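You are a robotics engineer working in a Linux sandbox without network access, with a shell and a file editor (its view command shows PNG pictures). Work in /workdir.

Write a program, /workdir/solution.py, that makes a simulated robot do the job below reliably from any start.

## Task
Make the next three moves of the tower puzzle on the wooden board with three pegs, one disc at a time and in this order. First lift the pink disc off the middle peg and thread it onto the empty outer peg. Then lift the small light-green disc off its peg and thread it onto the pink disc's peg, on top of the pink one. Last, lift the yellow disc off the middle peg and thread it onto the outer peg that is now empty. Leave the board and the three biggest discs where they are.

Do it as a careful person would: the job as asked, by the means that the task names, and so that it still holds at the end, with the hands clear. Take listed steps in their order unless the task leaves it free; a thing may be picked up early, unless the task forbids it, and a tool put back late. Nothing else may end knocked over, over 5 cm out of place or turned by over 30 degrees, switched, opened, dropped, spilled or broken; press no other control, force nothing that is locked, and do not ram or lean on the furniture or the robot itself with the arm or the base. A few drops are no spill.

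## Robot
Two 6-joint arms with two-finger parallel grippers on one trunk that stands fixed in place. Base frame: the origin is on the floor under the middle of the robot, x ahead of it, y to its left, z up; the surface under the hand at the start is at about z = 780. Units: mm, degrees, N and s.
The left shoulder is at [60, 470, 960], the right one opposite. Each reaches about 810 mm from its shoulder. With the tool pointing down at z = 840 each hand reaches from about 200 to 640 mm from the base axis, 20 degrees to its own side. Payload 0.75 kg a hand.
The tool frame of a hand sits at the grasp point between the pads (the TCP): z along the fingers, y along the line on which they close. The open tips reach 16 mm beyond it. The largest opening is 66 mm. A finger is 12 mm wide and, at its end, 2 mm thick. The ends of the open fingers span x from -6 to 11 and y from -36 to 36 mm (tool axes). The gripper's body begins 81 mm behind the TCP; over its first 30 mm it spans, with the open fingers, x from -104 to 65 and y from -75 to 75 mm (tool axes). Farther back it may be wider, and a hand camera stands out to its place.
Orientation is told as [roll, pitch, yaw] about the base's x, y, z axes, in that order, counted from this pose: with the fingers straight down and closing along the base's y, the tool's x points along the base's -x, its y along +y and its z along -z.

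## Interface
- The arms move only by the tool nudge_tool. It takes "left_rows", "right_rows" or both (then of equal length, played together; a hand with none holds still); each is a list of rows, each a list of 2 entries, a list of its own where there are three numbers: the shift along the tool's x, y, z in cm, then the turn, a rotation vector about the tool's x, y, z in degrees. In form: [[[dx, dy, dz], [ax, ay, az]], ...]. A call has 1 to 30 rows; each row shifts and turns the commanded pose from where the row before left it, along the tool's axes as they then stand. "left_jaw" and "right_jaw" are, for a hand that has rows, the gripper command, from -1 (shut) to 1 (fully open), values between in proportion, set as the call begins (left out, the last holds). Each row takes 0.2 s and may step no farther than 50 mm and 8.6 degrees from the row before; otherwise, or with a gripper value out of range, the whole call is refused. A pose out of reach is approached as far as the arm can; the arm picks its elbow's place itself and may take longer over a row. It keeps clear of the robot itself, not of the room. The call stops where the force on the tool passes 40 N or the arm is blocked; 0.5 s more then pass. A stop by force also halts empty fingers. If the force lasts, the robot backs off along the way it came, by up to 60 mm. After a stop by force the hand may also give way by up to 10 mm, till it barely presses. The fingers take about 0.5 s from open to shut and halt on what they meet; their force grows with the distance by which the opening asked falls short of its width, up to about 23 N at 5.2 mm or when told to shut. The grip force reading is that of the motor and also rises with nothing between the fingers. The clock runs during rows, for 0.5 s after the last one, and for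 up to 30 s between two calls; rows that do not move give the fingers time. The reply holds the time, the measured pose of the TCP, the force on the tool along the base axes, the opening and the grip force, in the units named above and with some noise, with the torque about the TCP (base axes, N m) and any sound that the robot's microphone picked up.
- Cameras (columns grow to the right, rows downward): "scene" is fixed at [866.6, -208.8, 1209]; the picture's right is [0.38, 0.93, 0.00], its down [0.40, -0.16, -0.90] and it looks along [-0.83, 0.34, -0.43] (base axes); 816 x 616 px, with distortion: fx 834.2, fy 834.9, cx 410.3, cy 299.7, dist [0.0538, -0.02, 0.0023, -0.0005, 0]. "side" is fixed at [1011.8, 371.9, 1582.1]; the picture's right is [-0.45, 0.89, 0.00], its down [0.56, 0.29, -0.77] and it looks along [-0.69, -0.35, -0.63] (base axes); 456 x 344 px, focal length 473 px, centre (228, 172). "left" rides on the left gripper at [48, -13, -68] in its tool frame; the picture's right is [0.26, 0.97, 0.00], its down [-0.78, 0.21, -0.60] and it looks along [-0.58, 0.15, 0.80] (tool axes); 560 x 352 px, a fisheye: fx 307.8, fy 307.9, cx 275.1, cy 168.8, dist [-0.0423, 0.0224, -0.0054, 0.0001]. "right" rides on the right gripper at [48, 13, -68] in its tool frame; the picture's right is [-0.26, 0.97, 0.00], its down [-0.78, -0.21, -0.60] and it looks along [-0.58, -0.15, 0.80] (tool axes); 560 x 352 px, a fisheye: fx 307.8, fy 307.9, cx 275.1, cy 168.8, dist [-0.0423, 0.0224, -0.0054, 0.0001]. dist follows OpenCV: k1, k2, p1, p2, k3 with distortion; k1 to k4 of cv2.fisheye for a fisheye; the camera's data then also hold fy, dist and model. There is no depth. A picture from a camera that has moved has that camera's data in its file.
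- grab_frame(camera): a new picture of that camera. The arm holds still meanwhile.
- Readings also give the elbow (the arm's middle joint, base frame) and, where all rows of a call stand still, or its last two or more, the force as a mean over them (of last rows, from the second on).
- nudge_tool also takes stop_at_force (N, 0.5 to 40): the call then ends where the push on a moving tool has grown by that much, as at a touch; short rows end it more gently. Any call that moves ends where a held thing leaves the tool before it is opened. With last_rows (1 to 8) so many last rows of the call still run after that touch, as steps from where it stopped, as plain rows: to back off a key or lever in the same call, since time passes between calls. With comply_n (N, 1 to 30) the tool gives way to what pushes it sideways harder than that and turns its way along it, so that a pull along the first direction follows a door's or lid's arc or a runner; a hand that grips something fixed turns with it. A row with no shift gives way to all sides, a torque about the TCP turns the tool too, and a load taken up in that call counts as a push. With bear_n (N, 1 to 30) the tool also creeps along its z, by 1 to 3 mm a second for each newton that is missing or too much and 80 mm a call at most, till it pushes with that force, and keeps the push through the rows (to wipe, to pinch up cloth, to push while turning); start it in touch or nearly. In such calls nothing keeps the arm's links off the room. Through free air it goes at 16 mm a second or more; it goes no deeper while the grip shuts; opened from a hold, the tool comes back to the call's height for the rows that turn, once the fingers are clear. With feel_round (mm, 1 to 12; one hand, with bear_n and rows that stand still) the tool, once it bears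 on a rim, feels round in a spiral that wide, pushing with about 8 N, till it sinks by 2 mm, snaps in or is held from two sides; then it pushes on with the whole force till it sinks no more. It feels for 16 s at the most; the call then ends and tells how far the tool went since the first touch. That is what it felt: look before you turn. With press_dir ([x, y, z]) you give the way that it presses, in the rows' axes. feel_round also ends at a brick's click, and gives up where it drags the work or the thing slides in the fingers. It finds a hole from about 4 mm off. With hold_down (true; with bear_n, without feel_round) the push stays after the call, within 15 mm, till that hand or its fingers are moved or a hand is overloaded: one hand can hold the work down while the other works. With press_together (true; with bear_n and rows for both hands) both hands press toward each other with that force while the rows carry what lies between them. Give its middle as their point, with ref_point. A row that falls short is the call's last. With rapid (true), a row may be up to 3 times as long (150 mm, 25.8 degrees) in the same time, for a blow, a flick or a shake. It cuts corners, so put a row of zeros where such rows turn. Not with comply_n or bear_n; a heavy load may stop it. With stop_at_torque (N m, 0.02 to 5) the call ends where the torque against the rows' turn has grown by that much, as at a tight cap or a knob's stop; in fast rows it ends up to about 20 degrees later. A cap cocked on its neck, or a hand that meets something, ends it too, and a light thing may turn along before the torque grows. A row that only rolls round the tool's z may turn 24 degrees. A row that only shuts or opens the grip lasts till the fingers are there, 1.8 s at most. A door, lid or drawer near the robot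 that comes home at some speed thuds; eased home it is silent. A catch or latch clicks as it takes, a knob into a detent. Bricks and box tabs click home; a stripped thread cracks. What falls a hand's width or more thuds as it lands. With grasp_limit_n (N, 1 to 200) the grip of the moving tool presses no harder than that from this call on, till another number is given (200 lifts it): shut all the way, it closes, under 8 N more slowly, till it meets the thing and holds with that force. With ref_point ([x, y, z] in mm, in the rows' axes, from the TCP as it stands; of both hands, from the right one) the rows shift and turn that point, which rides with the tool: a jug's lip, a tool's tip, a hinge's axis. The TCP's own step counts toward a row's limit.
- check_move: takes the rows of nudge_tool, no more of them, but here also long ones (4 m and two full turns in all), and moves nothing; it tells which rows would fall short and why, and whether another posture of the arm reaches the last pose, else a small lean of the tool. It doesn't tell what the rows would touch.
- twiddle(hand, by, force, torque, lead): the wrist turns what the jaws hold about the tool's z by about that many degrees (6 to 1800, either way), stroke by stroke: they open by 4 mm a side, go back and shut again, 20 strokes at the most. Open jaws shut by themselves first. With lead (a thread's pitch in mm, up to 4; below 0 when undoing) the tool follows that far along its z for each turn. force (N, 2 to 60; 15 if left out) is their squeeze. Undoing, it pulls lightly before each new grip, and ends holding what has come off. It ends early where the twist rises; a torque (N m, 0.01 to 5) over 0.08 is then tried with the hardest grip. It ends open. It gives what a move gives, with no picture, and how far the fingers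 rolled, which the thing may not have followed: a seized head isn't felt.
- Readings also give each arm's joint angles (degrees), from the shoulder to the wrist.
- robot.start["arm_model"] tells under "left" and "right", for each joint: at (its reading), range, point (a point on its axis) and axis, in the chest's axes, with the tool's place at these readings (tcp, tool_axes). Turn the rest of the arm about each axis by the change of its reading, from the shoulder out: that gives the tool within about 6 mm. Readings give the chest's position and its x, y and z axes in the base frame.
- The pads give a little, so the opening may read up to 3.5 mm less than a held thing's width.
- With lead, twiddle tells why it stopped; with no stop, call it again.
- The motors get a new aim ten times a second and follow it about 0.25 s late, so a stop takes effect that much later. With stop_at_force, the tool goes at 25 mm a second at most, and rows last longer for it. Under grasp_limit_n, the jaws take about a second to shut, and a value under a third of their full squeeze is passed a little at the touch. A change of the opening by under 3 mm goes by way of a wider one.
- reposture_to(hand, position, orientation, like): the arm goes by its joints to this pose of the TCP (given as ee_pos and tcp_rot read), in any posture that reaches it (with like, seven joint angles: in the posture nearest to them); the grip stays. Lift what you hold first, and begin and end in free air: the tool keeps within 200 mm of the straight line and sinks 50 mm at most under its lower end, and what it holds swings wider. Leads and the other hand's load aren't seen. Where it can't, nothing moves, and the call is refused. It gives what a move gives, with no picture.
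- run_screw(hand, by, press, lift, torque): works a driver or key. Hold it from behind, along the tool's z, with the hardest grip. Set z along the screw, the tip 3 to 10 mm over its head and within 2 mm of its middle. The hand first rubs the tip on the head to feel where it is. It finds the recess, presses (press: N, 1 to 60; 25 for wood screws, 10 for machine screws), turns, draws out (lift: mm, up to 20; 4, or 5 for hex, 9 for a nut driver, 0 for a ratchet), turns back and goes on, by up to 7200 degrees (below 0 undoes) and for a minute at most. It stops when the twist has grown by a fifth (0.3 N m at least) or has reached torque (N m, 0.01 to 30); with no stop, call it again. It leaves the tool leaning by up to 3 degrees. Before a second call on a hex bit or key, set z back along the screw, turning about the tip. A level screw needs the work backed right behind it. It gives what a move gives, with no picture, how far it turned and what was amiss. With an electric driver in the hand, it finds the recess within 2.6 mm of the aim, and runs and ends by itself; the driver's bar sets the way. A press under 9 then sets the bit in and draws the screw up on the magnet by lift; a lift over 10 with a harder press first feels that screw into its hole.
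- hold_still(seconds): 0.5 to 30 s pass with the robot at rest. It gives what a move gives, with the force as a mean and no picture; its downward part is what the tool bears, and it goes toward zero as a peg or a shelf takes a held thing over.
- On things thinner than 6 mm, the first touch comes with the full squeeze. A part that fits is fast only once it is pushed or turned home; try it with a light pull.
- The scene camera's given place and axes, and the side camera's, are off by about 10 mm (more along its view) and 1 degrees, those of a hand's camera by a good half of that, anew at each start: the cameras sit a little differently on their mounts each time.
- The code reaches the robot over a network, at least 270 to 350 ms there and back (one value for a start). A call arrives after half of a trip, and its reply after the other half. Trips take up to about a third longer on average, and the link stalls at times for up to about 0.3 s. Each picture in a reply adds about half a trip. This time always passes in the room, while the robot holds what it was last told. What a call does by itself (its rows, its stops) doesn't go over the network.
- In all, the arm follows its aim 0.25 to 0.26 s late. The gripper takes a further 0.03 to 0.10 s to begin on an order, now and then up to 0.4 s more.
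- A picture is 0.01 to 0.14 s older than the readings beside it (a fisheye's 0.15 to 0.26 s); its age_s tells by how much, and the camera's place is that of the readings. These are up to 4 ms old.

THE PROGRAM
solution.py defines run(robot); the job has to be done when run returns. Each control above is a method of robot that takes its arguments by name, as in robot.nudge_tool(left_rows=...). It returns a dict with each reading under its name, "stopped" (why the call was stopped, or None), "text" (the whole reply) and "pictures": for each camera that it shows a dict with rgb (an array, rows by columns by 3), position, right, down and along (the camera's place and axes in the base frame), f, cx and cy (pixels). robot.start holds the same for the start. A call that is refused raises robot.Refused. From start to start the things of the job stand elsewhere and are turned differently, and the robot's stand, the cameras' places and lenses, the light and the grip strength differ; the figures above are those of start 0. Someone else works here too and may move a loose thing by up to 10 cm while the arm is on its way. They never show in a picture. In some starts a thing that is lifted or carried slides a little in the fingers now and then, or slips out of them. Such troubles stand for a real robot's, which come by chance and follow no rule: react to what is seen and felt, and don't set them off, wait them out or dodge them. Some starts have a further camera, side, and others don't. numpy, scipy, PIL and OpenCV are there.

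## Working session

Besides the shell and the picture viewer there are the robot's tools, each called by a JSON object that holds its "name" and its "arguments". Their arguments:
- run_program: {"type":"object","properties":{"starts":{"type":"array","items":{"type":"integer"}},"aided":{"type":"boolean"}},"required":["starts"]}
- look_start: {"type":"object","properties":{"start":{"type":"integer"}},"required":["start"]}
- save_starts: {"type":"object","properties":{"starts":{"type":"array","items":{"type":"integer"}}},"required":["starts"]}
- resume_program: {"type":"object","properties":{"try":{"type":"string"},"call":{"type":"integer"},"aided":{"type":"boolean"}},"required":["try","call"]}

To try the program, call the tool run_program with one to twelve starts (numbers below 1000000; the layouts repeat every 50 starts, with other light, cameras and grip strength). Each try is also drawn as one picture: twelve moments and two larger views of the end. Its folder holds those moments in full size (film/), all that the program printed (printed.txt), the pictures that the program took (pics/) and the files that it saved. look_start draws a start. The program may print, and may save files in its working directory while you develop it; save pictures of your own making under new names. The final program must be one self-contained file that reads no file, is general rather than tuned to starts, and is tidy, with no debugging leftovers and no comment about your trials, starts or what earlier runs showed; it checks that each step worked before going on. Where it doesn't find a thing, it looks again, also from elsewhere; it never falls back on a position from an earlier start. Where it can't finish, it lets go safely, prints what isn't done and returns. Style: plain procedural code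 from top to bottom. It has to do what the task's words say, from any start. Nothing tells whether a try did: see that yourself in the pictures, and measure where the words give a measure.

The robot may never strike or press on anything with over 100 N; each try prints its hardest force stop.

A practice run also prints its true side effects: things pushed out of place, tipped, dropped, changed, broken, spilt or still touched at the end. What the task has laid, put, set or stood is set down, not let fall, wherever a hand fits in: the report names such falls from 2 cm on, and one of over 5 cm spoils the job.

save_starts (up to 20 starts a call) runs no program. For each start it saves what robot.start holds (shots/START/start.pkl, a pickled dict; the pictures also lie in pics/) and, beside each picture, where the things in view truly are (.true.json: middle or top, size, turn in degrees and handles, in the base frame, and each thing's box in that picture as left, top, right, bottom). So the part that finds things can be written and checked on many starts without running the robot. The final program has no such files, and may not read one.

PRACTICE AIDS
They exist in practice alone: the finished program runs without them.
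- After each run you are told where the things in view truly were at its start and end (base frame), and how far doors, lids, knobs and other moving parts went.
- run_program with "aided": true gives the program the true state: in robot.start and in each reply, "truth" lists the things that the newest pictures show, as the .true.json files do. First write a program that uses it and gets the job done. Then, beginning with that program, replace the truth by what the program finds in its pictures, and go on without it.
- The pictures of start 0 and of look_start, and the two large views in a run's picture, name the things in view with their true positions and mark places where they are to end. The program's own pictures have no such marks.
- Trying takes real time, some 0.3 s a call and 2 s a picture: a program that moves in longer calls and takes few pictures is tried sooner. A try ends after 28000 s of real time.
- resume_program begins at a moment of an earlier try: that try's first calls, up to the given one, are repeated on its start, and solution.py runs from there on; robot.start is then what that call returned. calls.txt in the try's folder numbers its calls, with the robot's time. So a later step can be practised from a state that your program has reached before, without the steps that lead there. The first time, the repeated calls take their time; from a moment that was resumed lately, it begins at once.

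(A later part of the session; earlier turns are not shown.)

```bash
cd /workdir && cat parts/c_vision.py
```

```text
# ---------------------------------------------------------------- the puzzle's outlines

def rounded_cylinder(radius, rounding, low, high, round_below=True):
    """Points on an upright cylinder whose rims are rounded."""
    arc = np.radians(np.linspace(0, 90, 8))
    rho, rise = radius - rounding * (1 - np.cos(arc)), rounding * (1 - np.sin(arc))
    rho, z = (np.r_[rho, rho], np.r_[high - rise, low + rise]) if round_below else (np.r_[rho, radius], np.r_[high - rise, low])
    around = np.linspace(0, 2 * np.pi, 56 if radius > 10 else 24, endpoint=False)[:, None]
    return np.stack([rho * np.cos(around), rho * np.sin(around), z + 0 * around], -1).reshape(-1, 3)


def disc_points(name):
    return rounded_cylinder(DISC_RADIUS[name], DISC_ROUND, -DISC_THICK / 2, DISC_THICK / 2)


def peg_foot(peg):
    return np.array([0.0, PEG_GAP * peg, 0.0])


def resting_pose(peg, level):
    return pose(np.eye(3), peg_foot(peg) + UP * DISC_THICK * (level + 0.5))


def peg_near(point, within):
    """The peg whose axis passes that near to a point of the puzzle's frame, or None."""
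    peg = int(np.clip(round(point[1] / PEG_GAP), -1, 1))
    return peg if np.linalg.norm((point - peg_foot(peg))[:2]) < within else None


def puzzle_parts(discs, eye):
    """The puzzle as convex parts, in the order in which they hide each other as seen from eye.

    discs maps a disc's name to its pose in the puzzle's frame. A peg is cut where discs ring it.
    """
    corner = rounded_cylinder(BOARD_CORNER, 1.0, -BOARD_THICK, 0.0)
    corner[:, :2] += np.sign(corner[:, :2] + 1e-9) * (np.array(BOARD_HALF) - BOARD_CORNER)
    parts = [{"name": "board", "points": corner, "order": (-1e9, 0)}]
    for name, frame in discs.items():
        centre = frame[:3, 3]
        peg = peg_near(centre, 6)
        column = centre if peg is None else peg_foot(peg)
        parts.append({"name": name, "points": apply(frame, disc_points(name)),
                      "order": (-np.linalg.norm((column - eye)[:2]), -abs(centre[2] - eye[2]))})
    for peg in (-1, 0, 1):
        foot = peg_foot(peg)
        rings = sorted(f[2, 3] for f in discs.values() if peg_near(f[:3, 3], 6) == peg)
        lows = [0.0] + [z + DISC_THICK / 2 for z in rings]
        highs = [min(z - DISC_THICK / 2, PEG_HEIGHT) for z in rings] + [PEG_HEIGHT]
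        for low, high in zip(lows, highs):
            if high - low > 5:
                free_top = high >= PEG_HEIGHT
                points = foot + rounded_cylinder(PEG_RADIUS, PEG_ROUND if free_top else 0.01, low, high, False)
                parts.append({"name": "peg", "points": points, "span": (low + 2, high + (1 if free_top else -2)),
                              "order": (-np.linalg.norm((foot - eye)[:2]), -abs(np.clip(eye[2], low, high) - eye[2]))})
    return sorted(parts, key=lambda part: part["order"])


def finger_corners(opening, side, shape=FINGER):
    return (shape + [0, opening / 2, 0]) * [1, side, 1]


def outline(points, spacing):
    """Points round the outline of a convex part (camera frame), spacing radians apart as seen."""
    rays = unit(points)
    ahead = unit(rays.mean(0))
    for _ in range(50):
        if (rays @ ahead).min() > 0.05:
            break
        ahead = unit(ahead + 0.1 * rays[np.argmin(rays @ ahead)])
    across = unit(np.cross([0.3, 0.9, 0.1], ahead))
    flat = rays @ np.array([across, np.cross(ahead, across)]).T / np.maximum(rays @ ahead, 0.02)[:, None]
    hull = cv2.convexHull((1000 * flat).astype(np.float32), returnPoints=False)[:, 0]
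    hull = np.r_[hull, hull[0]]
    way = np.r_[0, np.cumsum(np.linalg.norm(np.diff(rays[hull], axis=0), axis=1))]
    marks = np.linspace(0, way[-1], max(12, int(way[-1] / spacing)), endpoint=False)
    return np.stack([np.interp(marks, way, points[hull, axis]) for axis in range(3)], -1)


def pixel_normals(pixels):
    """Outward normals of a closed outline."""
    along = np.roll(pixels, -1, 0) - np.roll(pixels, 1, 0)
    area = np.sum(pixels[:, 0] * along[:, 1] - pixels[:, 1] * along[:, 0])
    return unit(along[:, ::-1] * [1, -1]) * np.sign(area)


def colour_index(name):
    return list(COLOURS).index(name)


def fill(canvas, pixels, value):
    cv2.fillPoly(canvas, [np.round(pixels * 8).astype(np.int32)], value, shift=3)


def lookup(image, pixels):
    """Nearest-pixel values; pixels beyond the border take the border's value."""
    return image[np.clip(np.round(pixels[..., 1]).astype(int), 0, image.shape[0] - 1),
                 np.clip(np.round(pixels[..., 0]).astype(int), 0, image.shape[1] - 1)]


def in_picture(picture, pixels, margin):
    height, width = picture["rgb"].shape[:2]
    return ((pixels[..., 0] > margin) & (pixels[..., 0] < width - 1 - margin)
            & (pixels[..., 1] > margin) & (pixels[..., 1] < height - 1 - margin))


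def draw_parts(picture, view, discs, spacing):
    """The parts with their outlines, and a map of the part that each pixel should show (-1 for none).

    view is the puzzle's pose in the camera's frame.
    """
    parts = puzzle_parts(discs, inverse(view)[:3, 3])
    labels = np.full(picture["rgb"].shape[:2], -1, np.int16)
    for index, part in enumerate(parts):
        part["rim"] = outline(apply(view, part["points"]), spacing / picture["f"])
        part["pixels"] = project(picture, part["rim"])
        fill(labels, part["pixels"], index)
    return parts, labels


def visible_outlines(picture, view, discs, spacing=4.0):
    """Samples of the outlines that the camera should see, each with its colour and its worth."""
    parts, labels = draw_parts(picture, view, discs, spacing)
    names = np.array([part["name"] for part in parts] + ["none"])
    found = []
    for index, part in enumerate(parts):
        name, rim, pixels = part["name"], part["rim"], part["pixels"]
        normals, z = pixel_normals(pixels), apply(inverse(view), rim)[:, 2]
        behind = lookup(labels, pixels + 3 * normals)
        keep = (in_picture(picture, pixels, 4) & (lookup(labels, pixels - 2.5 * normals) == index)
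                & (behind < index) & (names[behind] != name) & (rim[:, 2] > 10))
        worth = np.full(len(rim), 0.5 if name == "board" else 1.0)
        if name == "peg":
            keep &= (z > part["span"][0]) & (z < part["span"][1])
            worth[z > PEG_HEIGHT - 2.5] = TIP_WORTH
        elif name in discs:
            # An underside close over another disc mirrors it and shows no true edge.
            centre = discs[name][:3, 3]
            if any(0 < np.linalg.norm(centre - frame[:3, 3]) < 32 and frame[2, 3] < centre[2] for frame in discs.values()):
                keep &= z > centre[2] - 0.4 * DISC_THICK
        if "fingers" in picture:
            between = np.abs(apply(picture["mount"], rim)[:, 1]) < picture["opening"] / 2 - 1
            keep &= between | ~lookup(picture["fingers"], pixels)
        found.append((rim[keep], pixels[keep], normals[keep], np.full(keep.sum(), colour_index(name)), worth[keep]))
    return dict(zip(("points", "pixels", "normals", "colours", "worth"), map(np.concatenate, zip(*found))))


def discs_present(picture, view, discs):
    """Whether every disc that should be in plain sight has some disc's colour in the picture."""
    parts, labels = draw_parts(picture, view, discs, 8.0)
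    labels[picture.get("fingers", False)] = -1
    coloured = picture["maps"][:len(DISC_RADIUS)].max(0)
    shown = [coloured[labels == index] for index, part in enumerate(parts) if part["name"] in discs]
    return all(values.mean() > 0.25 for values in shown if len(values) > 150)


# ---------------------------------------------------------------- fitting the model to a picture

def colour_cast(rgb):
    """The tint that the camera gives to the room, which is mostly grey."""
    pixels = rgb[::3, ::3].reshape(-1, 3)
    least, most = pixels.min(1), pixels.max(1)
    greys = np.vstack([pixels[(least > 15) & (most < 240) & (most < 1.6 * least)], np.ones((1, 3), np.float32)])
    return np.median(greys / greys[:, 1:2], 0)


def prepare(picture, mount=None, opening=0.0, margin=5):
    """Adds maps of the puzzle's colours and, for a hand's camera, the area that the fingers cover."""
    picture = dict(picture)
    smooth = cv2.GaussianBlur(picture["rgb"].astype(np.float32), (0, 0), 0.7)
    picture["smooth"] = smooth / colour_cast(smooth)
    red, green, blue = cv2.split(picture["smooth"] / 255)
    # Overexposed wood has lost some of its red.
    red += np.clip((smooth[..., 0] - 245) / 8, 0, 1) * np.clip(green / 0.86 - red, 0, 1) * (blue > 0.6)
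    hue, saturation, value = cv2.split(cv2.cvtColor(cv2.merge([red, green, blue]), cv2.COLOR_RGB2HSV))
    maps = []
    for name, (middle, half, least, most) in COLOURS.items():
        off = np.abs((hue - middle + 180) % 360 - 180)
        darkest = 0.36 if name == "board" else 0.12
        maps.append(np.clip((half - off) / 6 + 0.5, 0, 1) * np.clip((saturation - least) / 0.08 + 0.5, 0, 1)
                    * np.clip((most - saturation) / 0.08 + 0.5, 0, 1) * np.clip((value - darkest) / 0.08 + 0.5, 0, 1))
    picture["maps"] = np.array(maps, np.float32)
    if mount is not None:
        covered = np.zeros(hue.shape, np.uint8)
        for side, shape in ((-1, FINGER), (1, FINGER), (-1, FINGER_ROOT), (1, FINGER_ROOT)):
            corners = apply(inverse(mount), finger_corners(opening, side, shape))
            fill(covered, project(picture, outline(corners, 0.02)), 1)
        kernel = cv2.getStructuringElement(cv2.MORPH_ELLIPSE, (2 * margin + 1,) * 2)
        picture.update(mount=mount, opening=opening, fingers=cv2.dilate(covered, kernel) > 0)
    return picture


def profiles(image, pixels, normals, offsets):
    """Image values along each normal, averaged over a short stretch of the outline."""
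    total = 0
    for aside in (-1.2, 0.0, 1.2):
        grid = (pixels + aside * normals[:, ::-1] * [1, -1])[:, None] + offsets[:, None] * normals[:, None]
        grid = grid.astype(np.float32)
        total = total + cv2.remap(image, grid[..., 0], grid[..., 1], cv2.INTER_LINEAR, borderMode=cv2.BORDER_REPLICATE)
    return total / 3


def peak_offsets(strength, score, offsets):
    """Per row: the place, refined between samples, of the peak of strength that scores best."""
    rows = np.arange(len(score))
    peaks = np.zeros(score.shape, bool)
    peaks[:, 1:-1] = (strength[:, 1:-1] >= strength[:, :-2]) & (strength[:, 1:-1] > strength[:, 2:])
    best = np.clip(np.argmax(score * peaks, 1), 1, len(offsets) - 2)
    before, at, after = (strength[rows, best + step] for step in (-1, 0, 1))
    shift = np.clip(0.5 * (before - after) / np.minimum(before - 2 * at + after, -1e-6), -1, 1)
    return offsets[best] + shift * (offsets[1] - offsets[0]), (score * peaks)[rows, best]


def find_edges(picture, samples, reach):
    """How far out along its normal each sample's edge lies, and how clear that edge is (0 to 1).

    A disc's very rim mirrors what is near it, so its colour is also looked for a little deeper in.
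    """
    offsets = np.arange(-reach - 8, reach + 8.01, 0.5)
    pixels, normals = samples["pixels"], samples["normals"]
    colour = profiles(picture["smooth"], pixels, normals, offsets)
    belongs = np.zeros(colour.shape[:2], np.float32)
    for index in np.unique(samples["colours"]):
        own = samples["colours"] == index
        belongs[own] = profiles(picture["maps"][index], pixels[own], normals[own], offsets)
    change = colour[:, 17:-15] - colour[:, 15:-17]
    grey = change.mean(-1, keepdims=True)
    strength = np.sqrt(np.sum((change - grey) ** 2, -1) * 4 + grey[..., 0] ** 2)
    sums = np.cumsum(belongs, 1)
    deep, inside = (sums[:, 6:-26] - sums[:, :-32]) / 6, (sums[:, 14:-18] - sums[:, 8:-24]) / 6
    outside = (sums[:, 24:-8] - sums[:, 18:-14]) / 6
    offsets = offsets[16:-16]
    score = (np.clip(np.maximum(inside, 0.6 * deep + 0.4 * inside) - outside, 0, 1)
             * strength / (strength + 8) * (1 - 0.3 * (offsets / reach) ** 2))
    return peak_offsets(strength, score, offsets)


def pixel_slopes(picture, samples):
    """Pixels that each sample moves along its normal per mm of shift in the camera's frame."""
    points = samples["points"]
    moved = project(picture, points[:, None] + 0.05 * np.eye(3)) - project(picture, points)[:, None]
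    return np.einsum("nij,nj->ni", moved, samples["normals"]) / 0.05


def robust_step(slopes, misses, weights, prior_weight, prior_miss, scale):
    """Least-squares step with a prior, in which samples that miss by much more than scale don't count."""
    step = np.zeros(slopes.shape[1])
    for width in (3 * scale, 2 * scale, scale, scale):
        weighted = slopes.T * (weights / (1 + ((misses - slopes @ step) / width) ** 2) ** 2)
        step = np.linalg.solve(weighted @ slopes + prior_weight, weighted @ misses + prior_weight @ prior_miss)
    return step


def shifted_disc(frame, change):
    """A disc's pose after a shift (mm) and a tilt about x and y (radians)."""
    return pose(turn(np.r_[change[3:5], 0]) @ frame[:3, :3], frame[:3, 3] + change[:3])


def fit_puzzle(picture, view, discs, spread, loose, reaches=(10, 6, 4, 3, 3)):
    """Refines the puzzle's pose in the camera's frame and the poses of the discs.

    spread gives how far off view may be (mm, degrees). loose gives for a disc that is on no stack
    how far off it may be (mm sideways, mm in height, degrees of tilt).
    """
    first_view, first_discs, discs = view, discs, dict(discs)
    sigma = [spread[0]] * 3 + [np.radians(spread[1])] * 3
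    for name in discs:
        sideways, height, tilt = loose.get(name, (1.0, 0.05, 0.05))
        sigma += [sideways, sideways, height, np.radians(tilt), np.radians(tilt)]
    prior_weight = np.diag(1 / np.square(sigma))
    for reach in reaches:
        samples = visible_outlines(picture, view, discs)
        if len(samples["points"]) < 12:
            return None
        misses, clear = find_edges(picture, samples, reach)
        along = pixel_slopes(picture, samples)
        slopes = np.zeros((len(misses), len(sigma)))
        slopes[:, :6] = np.c_[along, np.cross(samples["points"], along)]
        prior_miss = [six_of(first_view @ inverse(view))]
        for index, name in enumerate(discs):
            own = samples["colours"] == colour_index(name)
            push = along[own] @ view[:3, :3]
            lever = apply(inverse(view), samples["points"][own]) - discs[name][:3, 3]
            slopes[own, 6 + 5 * index:11 + 5 * index] = np.c_[push, np.cross(lever, push)[:, :2]]
            prior_miss.append(np.r_[first_discs[name][:3, 3] - discs[name][:3, 3],
                                    np.cross(discs[name][:3, 2], first_discs[name][:3, 2])[:2]])
        weights = np.clip(clear - 0.15, 0, 0.6) * np.minimum(samples["worth"], 1)
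        step = robust_step(slopes, misses, weights, prior_weight, np.concatenate(prior_miss), max(1.0, reach / 3))
        for index, name in enumerate(discs):
            discs[name] = shifted_disc(discs[name], step[6 + 5 * index:11 + 5 * index])
        view = nudged(step) @ view
    samples["good"] = (clear > 0.2) & (np.abs(misses - slopes @ step) < 1.5)
    return {"view": view, "discs": discs, "samples": samples}


def share_seen(fit, *names):
    """The share of the named parts' outlines that was found, and the number of samples looked for."""
    own = np.isin(fit["samples"]["colours"], [colour_index(name) for name in names])
    return fit["samples"]["good"][own].sum() / max(own.sum(), 1), own.sum()


def credit(fit, stacked):
    """How well a fit bears out the board, the pegs and the stacked discs; 0 if it is not to be trusted."""
    if fit is None:
        return 0
    samples = fit["samples"]
    own = np.isin(samples["colours"], [colour_index(name) for name in ("board", "peg", *stacked)])
    good, worth = samples["good"][own], samples["worth"][own]
    peg_share, peg_count = share_seen(fit, "peg")
    tips = good[worth == TIP_WORTH]
    height_unknown = peg_count > 0.7 * len(good) and len(tips) > 7 and tips.mean() < 0.25
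    if peg_share < 0.65 or peg_count < 20 or good.mean() < 0.6 or height_unknown:
        return 0
    return max(worth @ np.where(good, 1, -1.5), 1)


def agreement(picture, samples, frames, depth):
    """For each candidate motion of the samples: how well the colours inside and outside match."""
    rays = unit(samples["points"])
    outward = np.c_[samples["normals"], np.zeros(len(rays))]
    outward = unit(outward - rays * np.sum(outward * rays, 1, keepdims=True)) * depth
    height, width = picture["rgb"].shape[:2]
    values = []
    for points in (samples["points"] - outward, samples["points"] + outward):
        pixels = project(picture, np.einsum("fij,nj->fni", frames[:, :3, :3], points) + frames[:, None, :3, 3])
        rows, columns = np.clip(pixels[..., 1] + 0.5, 0, height - 1), np.clip(pixels[..., 0] + 0.5, 0, width - 1)
        values.append(picture["maps"][samples["colours"], rows.astype(int), columns.astype(int)]
                      * in_picture(picture, pixels, 0))
    return (values[0] * (1 - 0.6 * values[1])) @ samples["worth"]


def search_view(picture, view, discs, shift, swing, rounds=8):
    """A view near the given one (shift in mm, swing in degrees) whose colours match best."""
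    random = np.random.default_rng(0)
    sigma = np.r_[shift, shift, 2 * shift, np.radians([swing] * 3)]
    for _ in range(rounds):
        samples = visible_outlines(picture, view, discs, 8.0)
        if len(samples["points"]) < 10:
            break
        middle = samples["points"].mean(0)
        across = unit(np.cross([0, 1, 0], middle))
        about = pose(np.array([across, np.cross(unit(middle), across), unit(middle)]).T, middle)
        trials = np.vstack([np.zeros(6), random.normal(size=(250, 6)) * sigma])
        frames = np.tile(np.eye(4), (len(trials), 1, 1))
        frames[:, :3, :3], frames[:, :3, 3] = Rotation.from_rotvec(trials[:, 3:]).as_matrix(), trials[:, :3]
        best = trials[np.argsort(-agreement(picture, samples, about @ frames @ inverse(about), 3.0))[:12]]
        view = about @ nudged(best.mean(0)) @ inverse(about) @ view
        sigma = 0.45 * sigma + 0.55 * best.std(0)
    return view


# ---------------------------------------------------------------- finding the puzzle and the fingers

def colour_blobs(picture, name, most=3):
    """Middle pixels and areas of the largest patches of a colour."""
    mask = (picture["maps"][colour_index(name)] > 0.5).astype(np.uint8)
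    _, _, stats, middles = cv2.connectedComponentsWithStats(cv2.morphologyEx(mask, cv2.MORPH_OPEN, np.ones((2, 2))))
    areas = stats[1:, cv2.CC_STAT_AREA]
    return [(middles[1 + index], areas[index]) for index in np.argsort(-areas)[:most] if areas[index] >= 12]


def find_puzzle(picture, camera, discs):
    """Searches the whole picture for the puzzle. Gives its pose in the camera's frame, or None.

    camera is the camera's rough pose in the base frame.
    """
    blobs = {name: colour_blobs(picture, name, 4) for name in ("blue", "orange", "green")}
    seeds = []
    for name, others in (("orange", ("blue", "green")), ("blue", ("orange", "green")), ("green", ("orange", "blue"))):
        for pixel, area in blobs[name]:
            near = sum(any(np.linalg.norm(pixel - other) < 2 * np.sqrt(area) + 8 for other, _ in blobs[kind])
                       for kind in others)
            if near and all(np.linalg.norm(pixel - seed[1]) > 3 * np.sqrt(area) for seed in seeds):
                seeds.append((name, pixel))
    guesses = []
    for name, pixel in seeds[:3]:
        ray = camera[:3, :3] @ pixel_ray(picture, pixel)
        drop = TABLE_Z + BOARD_THICK + discs[name][2, 3] - camera[2, 3]
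        middle = camera[:3, 3] + ray * drop / min(ray[2], -0.08)
        about = pose(np.eye(3), apply(inverse(camera), middle))
        frames = np.array([about @ nudged(np.r_[about[:3, 3] * farther, unit(about[:3, 3]) * np.radians(roll)])
                           @ inverse(about) for farther in np.linspace(-0.24, 0.24, 9) for roll in (-5, 0, 5)])
        for yaw in np.radians(np.arange(0, 360, 12)):
            view = inverse(camera) @ pose(turn(UP * yaw), middle - UP * discs[name][2, 3])
            samples = visible_outlines(picture, view, discs, 6.0)
            if len(samples["points"]) >= 10:
                scores = agreement(picture, samples, frames, 4.0)
                guesses.append((scores.max() / np.sqrt(len(samples["points"])), frames[np.argmax(scores)] @ view))
    fits = [fit_puzzle(picture, search_view(picture, view, discs, 5.0, 4.0, 6), discs, (20, 5), {})
            for _, view in sorted(guesses, key=lambda guess: -guess[0])[:5]]
    return best_view([fit for fit in fits if fit and discs_present(picture, fit["view"], discs)], discs)


def best_view(fits, stacked):
    """The view of the fit with the most credit, or None if none has any."""
    credits = [credit(fit, stacked) for fit in fits]
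    return fits[np.argmax(credits)]["view"] if any(credits) else None


def search_disc(picture, view, frame, name, shift, swing):
    """A pose near the given one (shift in mm, swing in degrees) in which a disc best covers its colour."""
    gain = picture["maps"][colour_index(name)] - 0.4
    hidden = (picture["maps"][colour_index("peg")] > 0.5) | picture.get("fingers", False)
    gain[hidden] = np.maximum(gain[hidden], 0)
    random, points = np.random.default_rng(0), disc_points(name)[::3]
    sigma = np.r_[[shift] * 3, np.radians([swing] * 2)]
    for _ in range(8):
        trials, scores = random.normal(size=(80, 5)) * sigma, []
        for trial in trials:
            pixels = project(picture, apply(view @ shifted_disc(frame, trial), points))
            covered = cv2.fillConvexPoly(np.zeros(gain.shape, np.uint8), cv2.convexHull(np.round(pixels).astype(np.int32)), 1)
            scores.append(cv2.mean(gain, covered)[0] * cv2.countNonZero(covered))
        best = trials[np.argsort(scores)[-8:]]
        frame, sigma = shifted_disc(frame, best.mean(0)), 0.45 * sigma + 0.55 * best.std(0)
    return frame


def fit_disc(picture, view, discs, name, frame, doubt):
    """Refines one disc's pose. Gives the share of its outline that was found, and the pose."""
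    fit = fit_puzzle(picture, view, {**discs, name: frame}, (0.01, 0.001), {name: doubt})
    if fit is None or share_seen(fit, name)[1] < 12:
        return 0.0, frame
    return share_seen(fit, name)[0], fit["discs"][name]


def follow_disc(picture, view, discs, name, frame):
    """Like fit_disc, for a disc that may have shifted or turned a good deal."""
    best = fit_disc(picture, view, discs, name, frame, (3, 3, 6))
    for shift, swing in ((4, 8), (7, 30)):
        if best[0] < 0.85:
            other = fit_disc(picture, view, discs, name, search_disc(picture, view, frame, name, shift, swing), (3, 3, 6))
            best = other if other[0] > best[0] + 0.08 else best
    return best


def spot_stray(picture, view, discs, name):
    """The pose of a disc that lies loose on the board or the table, or None."""
    eye, best = inverse(view), (0.7, None)
    for pixel, _ in colour_blobs(picture, name, 4):
        ray = eye[:3, :3] @ pixel_ray(picture, pixel)
        for floor in (0.0, -BOARD_THICK):
            centre = eye[:3, 3] + ray * (floor + DISC_THICK / 2 - eye[2, 3]) / min(ray[2], -0.01)
            if np.all(np.abs(centre[:2]) < BOARD_HALF):
                break
        if np.linalg.norm(centre) > 400:
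            continue
        share, frame = fit_disc(picture, view, discs, name, pose(np.eye(3), centre), (6, 1, 2))
        if share < 0.85:
            leaning_share, leaning_frame = follow_disc(picture, view, discs, name, frame)
            highest = 75 if np.all(np.abs(leaning_frame[:2, 3]) < np.array(BOARD_HALF) + 15) else 20
            if leaning_share > share + 0.1 and DISC_THICK / 2 - BOARD_THICK < leaning_frame[2, 3] < highest:
                share, frame = leaning_share, leaning_frame
        share -= np.linalg.norm(centre) / 2500
        if share > best[0] and peg_near(frame[:3, 3], 10) is None:
            best = (share, frame)
    return best[1]


def finger_edges(picture, mount, opening):
    """Samples of the fingers' straight edges as the hand's camera sees them."""
    points, ahead = [], []
    for side in (-1, 1):
        corners = apply(inverse(mount), finger_corners(opening, side))
        for start, end, first, last, count in FINGER_EDGES:
            way = np.linspace(first, last, count)[:, None]
            points.append(corners[start] + way * (corners[end] - corners[start]))
            ahead.append(points[-1] + 0.01 * (corners[end] - corners[start]))
    points = np.vstack(points)
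    pixels = project(picture, points)
    return {"points": points, "pixels": pixels,
            "normals": unit(project(picture, np.vstack(ahead)) - pixels)[:, ::-1] * [1, -1]}


def measure_mount(shots, stated):
    """The camera's true pose in the tool frame, from the fingers in shots of (picture, opening)."""
    logs = [cv2.GaussianBlur(np.log(p["rgb"].mean(2).astype(np.float32) + 8), (0, 0), 1.0) for p, _ in shots]
    soft = [cv2.GaussianBlur(image, (0, 0), 1.5) for image in logs]
    slopes = [np.dstack([cv2.Sobel(s, cv2.CV_32F, 1, 0), cv2.Sobel(s, cv2.CV_32F, 0, 1)]) / 8 for s in soft]
    mount = stated
    for extent, pitch in ((15.0, 1.5), (2.0, 0.5)):
        steps = np.arange(-extent, extent + 0.01, pitch)
        shifts = np.stack(np.meshgrid(steps, steps, steps), -1).reshape(-1, 3)
        score = 0
        for (picture, opening), slope in zip(shots, slopes):
            edges = finger_edges(picture, mount, opening)
            pixels = project(picture, edges["points"] + shifts[:, None])
            rise = lookup(slope, pixels)
            across = np.abs(np.sum(rise * edges["normals"], -1))
            along = np.abs(np.sum(rise * edges["normals"][:, ::-1] * [1, -1], -1))
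            strength = np.clip(across - 2 * along, 0, None)
            score = score + strength / (strength + 0.015) * in_picture(picture, pixels, 2)
        per_finger = score.reshape(len(shifts), 2, -1).sum(2)
        mount = mount @ pose(np.eye(3), -shifts[np.argmax(per_finger.prod(1))])
    prior_weight = np.diag(1 / np.square([6.0] * 3 + [np.radians(0.5)] * 3))
    for reach in (5, 4, 3, 2, 2):
        offsets = np.arange(-reach - 1, reach + 1.01, 0.5)
        rows = []
        for (picture, opening), image in zip(shots, logs):
            edges = finger_edges(picture, mount, opening)
            values = profiles(image, edges["pixels"], edges["normals"], offsets)
            strength = np.abs(values[:, 2:] - values[:, :-2])
            score = strength / (strength + 0.03) * (1 - 0.5 * (offsets[1:-1] / reach) ** 2)
            misses, clear = peak_offsets(strength, score, offsets[1:-1])
            along = pixel_slopes(picture, edges)
            rows.append((np.c_[along, np.cross(edges["points"], along)], misses,
                         clear * in_picture(picture, edges["pixels"], 4)))
        jacobian, misses, clear = map(np.concatenate, zip(*rows))
        step = robust_step(jacobian, misses, clear / len(shots), prior_weight,
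                           six_of(inverse(stated) @ mount), max(1.0, reach / 2.5))
        mount = mount @ inverse(nudged(step))
    return mount
```

```bash
cd /workdir && cat parts/d_arm.py
```

```text
# ---------------------------------------------------------------- the arms

def read_pose(reply, hand):
    """The tool's pose as the motors tell it."""
    rotation = Rotation.from_euler("xyz", reply[hand + "_tcp_rot"], degrees=True).as_matrix()
    return pose(rotation @ TOOL_DOWN, reply[hand + "_ee_pos"])


def new_arm(start, hand):
    """All that is kept about an arm: its model, its last readings and what it has been told."""
    model = start["arm_model"][hand]
    chest = pose(np.array(start["chest axes"], float).T, start["chest position"])
    u, _, v = np.linalg.svd(chest[:3, :3] @ np.array(model["tool_axes"], float).T)
    arm = {"hand": hand, "side": 1 if hand == "left" else -1,
           "at": np.array(model["at"])[JOINTS], "range": np.array(model["range"])[JOINTS],
           "points": apply(chest, np.array(model["point"])[JOINTS]),
           "axes": unit(np.array(model["axis"])[JOINTS] @ chest[:3, :3].T),
           "tool": pose(u @ v, apply(chest, model["tcp"])),
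           "play": np.stack([PLAY_MIDDLE, PLAY_HALF], 1),
           "play_doubt": np.array([np.diag([0.6, 0.3 * half]) ** 2 for half in PLAY_HALF]),
           "shift_error": np.zeros(3), "turn_error": np.eye(3)}
    take_readings(arm, start)
    picture = start["pictures"][hand]
    arm.update(command=arm["joints"], read_when_seen=np.eye(4), stated_mount=inverse(arm["read"]) @ camera_pose(picture),
               shots=[(picture, arm["opening"])])
    return arm


def forward(arm, joints):
    """The tool's pose at these joint angles, and its motion per degree of each joint."""
    frame, axes, points = np.eye(4), [], []
    for axis, point, angle in zip(arm["axes"], arm["points"], np.radians(joints - arm["at"])):
        axes.append(frame[:3, :3] @ axis)
        points.append(apply(frame, point))
        rotation = turn(axis * angle)
        frame = frame @ pose(rotation, point - rotation @ point)
    tool = frame @ arm["tool"]
    return tool, np.radians(np.hstack([np.cross(axes, tool[:3, 3] - np.array(points)), axes]).T)


def pose_miss(goal, tool):
    return np.r_[goal[:3, 3] - tool[:3, 3], turn_of(goal[:3, :3] @ tool[:3, :3].T)]


def solve_joints(arm, goal, joints):
    """Joint angles near the given ones that come closest to goal, and the miss in mm."""
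    weights = np.array([1, 1, 1, 100, 100, 100.0])
    least, most = arm["range"][:, 0] + 2.5, arm["range"][:, 1] - 2.5
    least[2] = max(least[2], 22.0)
    for _ in range(40):
        tool, slopes = forward(arm, joints)
        miss, slopes = pose_miss(goal, tool) * weights, slopes * weights[:, None]
        if np.abs(miss).max() < 0.01:
            break
        step = np.linalg.solve(slopes.T @ slopes + 0.003 * np.eye(6), slopes.T @ miss)
        pinned = (joints + step < least) & (joints <= least) | (joints + step > most) & (joints >= most)
        slopes[:, pinned] = 0
        step = np.linalg.solve(slopes.T @ slopes + 0.003 * np.eye(6), slopes.T @ miss)
        joints = np.clip(joints + step * min(1, 15 / (np.abs(step).max() + 1e-9)), least, most)
    return joints, np.linalg.norm(miss)


def take_readings(arm, reply):
    """Notes a reply's readings; the tool's pose makes the coarsely told joint angles finer."""
    joints = np.array(reply[arm["hand"] + "_joint angles"], float)[JOINTS]
    tool, slopes = forward(arm, joints)
    weights = np.array([1 / 0.12] * 3 + [1 / np.radians(0.06)] * 3)
    slopes = slopes * weights[:, None]
    miss = pose_miss(read_pose(reply, arm["hand"]), tool) * weights
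    arm["joints"] = joints + np.linalg.solve(slopes.T @ slopes + np.eye(6) / 0.04 ** 2, slopes.T @ miss)
    arm["read"] = forward(arm, arm["joints"])[0]
    arm["opening"] = float(reply[arm["hand"] + "_grip_width"])


def true_pose(arm):
    """Where the tool truly is: the reading, put right by what the last picture showed."""
    return pose(arm["turn_error"] @ arm["read"][:3, :3], arm["read"][:3, 3] + arm["shift_error"])


def as_read(arm, goal):
    return pose(arm["turn_error"].T @ goal[:3, :3], goal[:3, 3] - arm["shift_error"])


def learn_play(arm, ways, travel):
    """Corrects each joint's dead band from where it came to rest after moving forward or backward."""
    for joint, way in enumerate(ways):
        doubt = arm["play_doubt"][joint] + np.diag([0.4, 0.1]) ** 2 * PLAY_HALF[joint] * (0.02 + travel / 400)
        if way:
            slope = np.array([1.0, -way])
            gain = doubt @ slope / (slope @ doubt @ slope + (0.03 + 0.08 * PLAY_HALF[joint]) ** 2)
            arm["play"][joint] += gain * (arm["joints"][joint] - arm["command"][joint] - slope @ arm["play"][joint])
            doubt = doubt - np.outer(gain, slope @ doubt)
        arm["play_doubt"][joint] = doubt
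    arm["play"][:, 1] = np.clip(arm["play"][:, 1], 0.2 * PLAY_HALF, 2.5 * PLAY_HALF)


def rows_between(arm, commands):
    """Rows for nudge_tool that lead through these joint commands."""
    rows = []
    for first, second in zip(commands, commands[1:]):
        step = six_of(inverse(forward(arm, first)[0]) @ forward(arm, second)[0])
        count = int(max(np.linalg.norm(step[:3]) / 42, np.degrees(np.linalg.norm(step[3:])) / 7.5)) + 1
        frames = [forward(arm, first + (second - first) * part / count)[0] for part in range(count + 1)]
        for before, after in zip(frames, frames[1:]):
            step = six_of(inverse(before) @ after)
            rows.append([(step[:3] / 10).tolist(), np.degrees(step[3:]).tolist()])
    return rows


def send(robot, arm, rows, **options):
    """Plays rows on this arm and notes the readings. Gives why it was stopped or refused, if so."""
    try:
        reply = robot.nudge_tool(**{arm["hand"] + "_rows": rows}, **options)
    except robot.Refused as refusal:
        return str(refusal)
    take_readings(arm, reply)
    return reply["stopped"]


def move(robot, arm, goal, step=30.0):
    """Moves the tool in a straight line to a true pose, step mm a row. Gives why it was stopped, if so.

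    Each joint's command leads it by its dead band, taken up in a row of its own before the joint
    has to start, so that the tool keeps to the line.
    """
    begin, goal = arm["read"], as_read(arm, goal)
    way = pose_miss(goal, begin)
    count = int(max(np.linalg.norm(way[:3]) / step, np.degrees(np.linalg.norm(way[3:])) / 6)) + 1
    joints, commands = arm["joints"], [arm["command"]]
    ways, runs = np.zeros(6), np.zeros(6)
    for part in np.arange(1, count + 1) / count:
        after = solve_joints(arm, pose(turn(way[3:] * part) @ begin[:3, :3], begin[:3, 3] + way[:3] * part), joints)[0]
        middle, half = arm["play"].T
        change = np.where(np.abs(after - joints) > 0.015, after - joints, 0)
        lead = np.where(change != 0, np.sign(change) * half, np.clip(commands[-1] - joints + middle, -0.8 * half, 0.8 * half))
        if np.any(np.abs(joints - middle + lead - commands[-1]) > 0.5 * half) and (step < 25 or len(commands) == 1):
            commands.append(joints - middle + lead)
        runs = np.where(np.sign(change) == ways, runs, 0) + np.abs(change)
        ways, joints = np.sign(change), joints + change
        commands.append(joints - middle + lead)
    rows, stopped = rows_between(arm, commands) + [STILL], None
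    for first in range(0, len(rows), 30):
        stopped = stopped or send(robot, arm, rows[first:first + 30])
    if stopped or np.any(np.abs(arm["joints"] - commands[-1] - arm["play"][:, 0]) > 3 + 2 * PLAY_HALF):
        arm["command"] = arm["joints"] - arm["play"][:, 0]
        arm["play_doubt"][:, 0, 0] += 0.6 ** 2
        return stopped or "it fell short"
    arm["command"] = commands[-1]
    learn_play(arm, ways * (runs > 0.1 + 0.1 * PLAY_HALF), np.linalg.norm(way[:3]))
    return None


def set_opening(robot, arm, opening):
    """Opens or shuts the fingers while the arm stands still. They grip gently: a hard squeeze can expel a round rim."""
    send(robot, arm, [STILL] * 3, grasp_limit_n=GRIP_FORCE, **{arm["hand"] + "_jaw": 2 * opening / FULL_OPENING - 1})


# ---------------------------------------------------------------- how to hold the hand

def leaning(lean, heading):
    """The tool's rotation with the fingers lean degrees from straight down, toward heading."""
    return turn(UP * np.radians(heading)) @ turn([0, -np.radians(lean), 0]) @ TOOL_DOWN


def holding(rotation, centre, point=GRIP_POINT):
    """The tool pose that puts a point of the tool frame at centre."""
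    return pose(rotation, centre - rotation @ point)


def hand_points(opening):
    """Points on the hand's body and on the fingers (above their tips), in the tool frame."""
    body = []
    for box in HAND_BOXES:
        grid = np.stack(np.meshgrid(*[np.linspace(a, b, int((b - a) / 9) + 2) for a, b in box]), -1).reshape(-1, 3)
        body.append(grid[np.any((grid == np.array(box)[:, 0]) | (grid == np.array(box)[:, 1]), 1)])
    fingers = []
    for side in (-1, 1):
        corners = finger_corners(opening, side)
        fingers += [corners[:4] + part * (corners[4:] - corners[:4]) for part in np.linspace(0, 1, 9)]
        fingers += [(corners[4:] + corners[[5, 7, 4, 6]]) / 2, corners[4:] - [0, 0, 10], corners[4:] - [0, 0, 25]]
    return np.vstack(body), np.vstack(fingers)


def solid_distance(aside, above, rounding=0.0):
    """Distance from an upright solid, given how far a point is beside it and above it."""
    aside, above = aside + rounding, above + rounding
    return np.hypot(np.maximum(aside, 0), np.maximum(above, 0)) + np.minimum(np.maximum(aside, above), 0) - rounding


def clearances(board, discs, centre, rotations, opening, point):
    """For each rotation: the least gap that the hand keeps with its point at centre or above it.

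    centre is in the puzzle's frame, the rotations are in the base frame.
    """
    turned = board[:3, :3].T @ rotations
    body, fingers = ((points - point) @ turned.transpose(0, 2, 1) + centre for points in hand_points(opening))
    both = np.concatenate([body, fingers], 1)
    in_base, low = apply(board, both), body if centre[2] > DISC_THICK / 3 else both
    gaps = [solid_distance(in_base[..., 0] - PLATFORM_FRONT, in_base[..., 2] - PLATFORM_TOP) - 4,
            body[..., 2] + BOARD_THICK - 4,
            solid_distance(np.max(np.abs(low[..., :2]) - BOARD_HALF, -1), low[..., 2])]
    columns = [(peg_foot(peg), PEG_RADIUS, PEG_HEIGHT, PEG_ROUND) for peg in (-1, 0, 1)]
    columns += [(frame[:3, 3], DISC_RADIUS[name], frame[2, 3] + DISC_THICK / 2, DISC_ROUND) for name, frame in discs.items()]
    for axis, radius, top, rounding in columns:
        points = body if np.linalg.norm((axis - centre)[:2]) < 10 else both
        aside = np.hypot(points[..., 0] - axis[0], points[..., 1] - axis[1]) - radius
        gaps.append(solid_distance(aside, points[..., 2] - top, rounding))
    return np.min([gap.min(1) for gap in gaps], 0)


def reach_and_bend(arm, centre, rotations, point):
    """For each rotation: how far the wrist is from the shoulder, and by how many degrees it is bent."""
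    fingers = rotations[:, :, 2] @ arm["turn_error"]
    wrists = centre - rotations @ point - arm["shift_error"] - WRIST_LENGTH * fingers - arm["points"][1]
    span = np.linalg.norm(wrists, axis=1)
    slope = np.arcsin(wrists[:, 2] / span) - np.arccos(np.clip((FOREARM ** 2 + span ** 2 - UPPER_ARM ** 2)
                                                               / (2 * FOREARM * span), -1, 1))
    forearms = np.c_[unit(wrists[:, :2]) * np.cos(slope)[:, None], np.sin(slope)]
    return span, np.degrees(np.arccos(np.clip(np.sum(forearms * fingers, 1), -1, 1)))


def joints_allow(arm, goal):
    """Whether the joints' ranges allow this true pose of the tool."""
    goal = as_read(arm, goal)
    aim = goal[:3, 3] - WRIST_LENGTH * goal[:3, 2] - arm["points"][1]
    swing = np.degrees(np.arctan2(-arm["side"] * aim[1], aim[0]))
    heading = np.degrees(np.arctan2(-goal[0, 1], goal[1, 1]))
    joints, miss = solve_joints(arm, goal, np.array([swing, 25.0, 70.0, 0.0, 85.0, swing + arm["side"] * heading]))
    return miss < 0.5 and joints[4] > 0 and abs(joints[3]) < 130


def best_hold(arm, board, discs, centre, rotations, penalties, opening, point=GRIP_POINT):
    """Which of the rotations suits best for working at centre and straight above it: (cost, rotation).

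    The cost is endless if none will do. It grows as the arm stretches, as the wrist straightens, as
    the hand comes near things and as the camera looks along the pegs, which then hide each other.
    """
    ends = apply(board, [centre, np.r_[centre[:2], OVER_PEGS]])
    reaches, bends = zip(*(reach_and_bend(arm, end, rotations, point) for end in ends))
    reach, bend = np.max(reaches, 0), np.min(bends, 0)
    headings = np.degrees(np.arctan2(-rotations[:, 0, 1], rotations[:, 1, 1]))
    off_row = np.degrees(np.arcsin(np.minimum(np.abs(rotations[:, :, 1] @ board[:3, 1]), 1)))
    costs = (penalties + (headings / 30) ** 2 + np.clip(reach - 565, 0, None) ** 2 / 100
             + np.clip(35 - bend, 0, None) ** 2 / 40 + np.clip(32 - off_row, 0, None) ** 2 / 10)
    near = np.flatnonzero((reach < WRIST_REACH) & (bend > 16))
    if len(near):
        gaps = clearances(board, discs, centre, rotations[near], opening, point)
        costs = np.where(gaps > 1, costs[near] + np.clip(14 - gaps, 0, None) ** 2 / 8, np.inf)
        for index in np.argsort(costs)[:10]:
            rotation = rotations[near[index]]
            if np.isfinite(costs[index]) and all(joints_allow(arm, holding(rotation, end, point)) for end in ends):
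                return costs[index], rotation
    return np.inf, None


def all_headings(arm, rotation):
    """The rotation, turned about the upright to every heading that may suit this arm."""
    return np.array([turn(UP * np.radians(-arm["side"] * heading)) @ rotation for heading in range(-115, 176, 5)])


def grip_opening(name):
    return 2 * DISC_RADIUS[name] + 10


def plan_put(arm, board, discs, name, centre, in_hand, tilt_step=4, most_tilt=4, present=None):
    """How to hold the hand to bring a held disc down to centre, as level as can be: (cost, rotation).

    With the hand's present rotation given, those near it are preferred.
    """
    normal = in_hand[:3, 2] * -np.sign(in_hand[:3, 2] @ [1, 0, 1])
    ahead = unit(np.cross([0, 1, 0], normal))
    level = np.array([ahead, np.cross(normal, ahead), normal])
    best = (np.inf, None)
    for tilt in range(0, most_tilt + 1, tilt_step):
        for about in ((0, 1, 0), (0, -1, 0), (1, 0, 0), (-1, 0, 0))[:4 if tilt else 1]:
            if best[0] > tilt ** 2 / 4:
                rotations = all_headings(arm, turn(np.radians(tilt) * np.array(about)) @ level)
                turning = np.array([0 if present is None else angle_between(present, each) for each in rotations])
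                hold = best_hold(arm, board, discs, centre, rotations, tilt ** 2 / 4 + (turning / 10) ** 2,
                                 grip_opening(name), in_hand[:3, 3])
                best = hold if hold[0] < best[0] else best
    return best


def plan_pick(arm, board, discs, name, frame, goal):
    """How to hold the hand to take the disc at frame so that it can go on to goal: (cost, rotation).

    A stray disc that allows no such hold is taken in any way, at a high cost, to be laid elsewhere.
    """
    best = (np.inf, None)
    stray = peg_near(frame[:3, 3], 10) is None
    for lean in (40, 45, 35, 50, 30, 55) + (15, 0, -15) * stray:
        rotations = all_headings(arm, leaning(lean, 0))
        askew = np.degrees(np.arcsin(rotations[:, :, 1] @ board[:3, :3] @ frame[:3, 2]))
        cost, rotation = best_hold(arm, board, discs, frame[:3, 3], rotations,
                                   ((lean - 42) / 7) ** 2 + (askew / 3) ** 2, grip_opening(name))
        if cost < best[0]:
            onward = plan_put(arm, board, discs, name, goal, pose(rotation.T, GRIP_POINT), most_tilt=0)[0]
            cost += min(onward, 100) if stray else onward
            best = (cost, rotation) if cost < best[0] else best
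        if best[0] < 1:
            break
    return best
```

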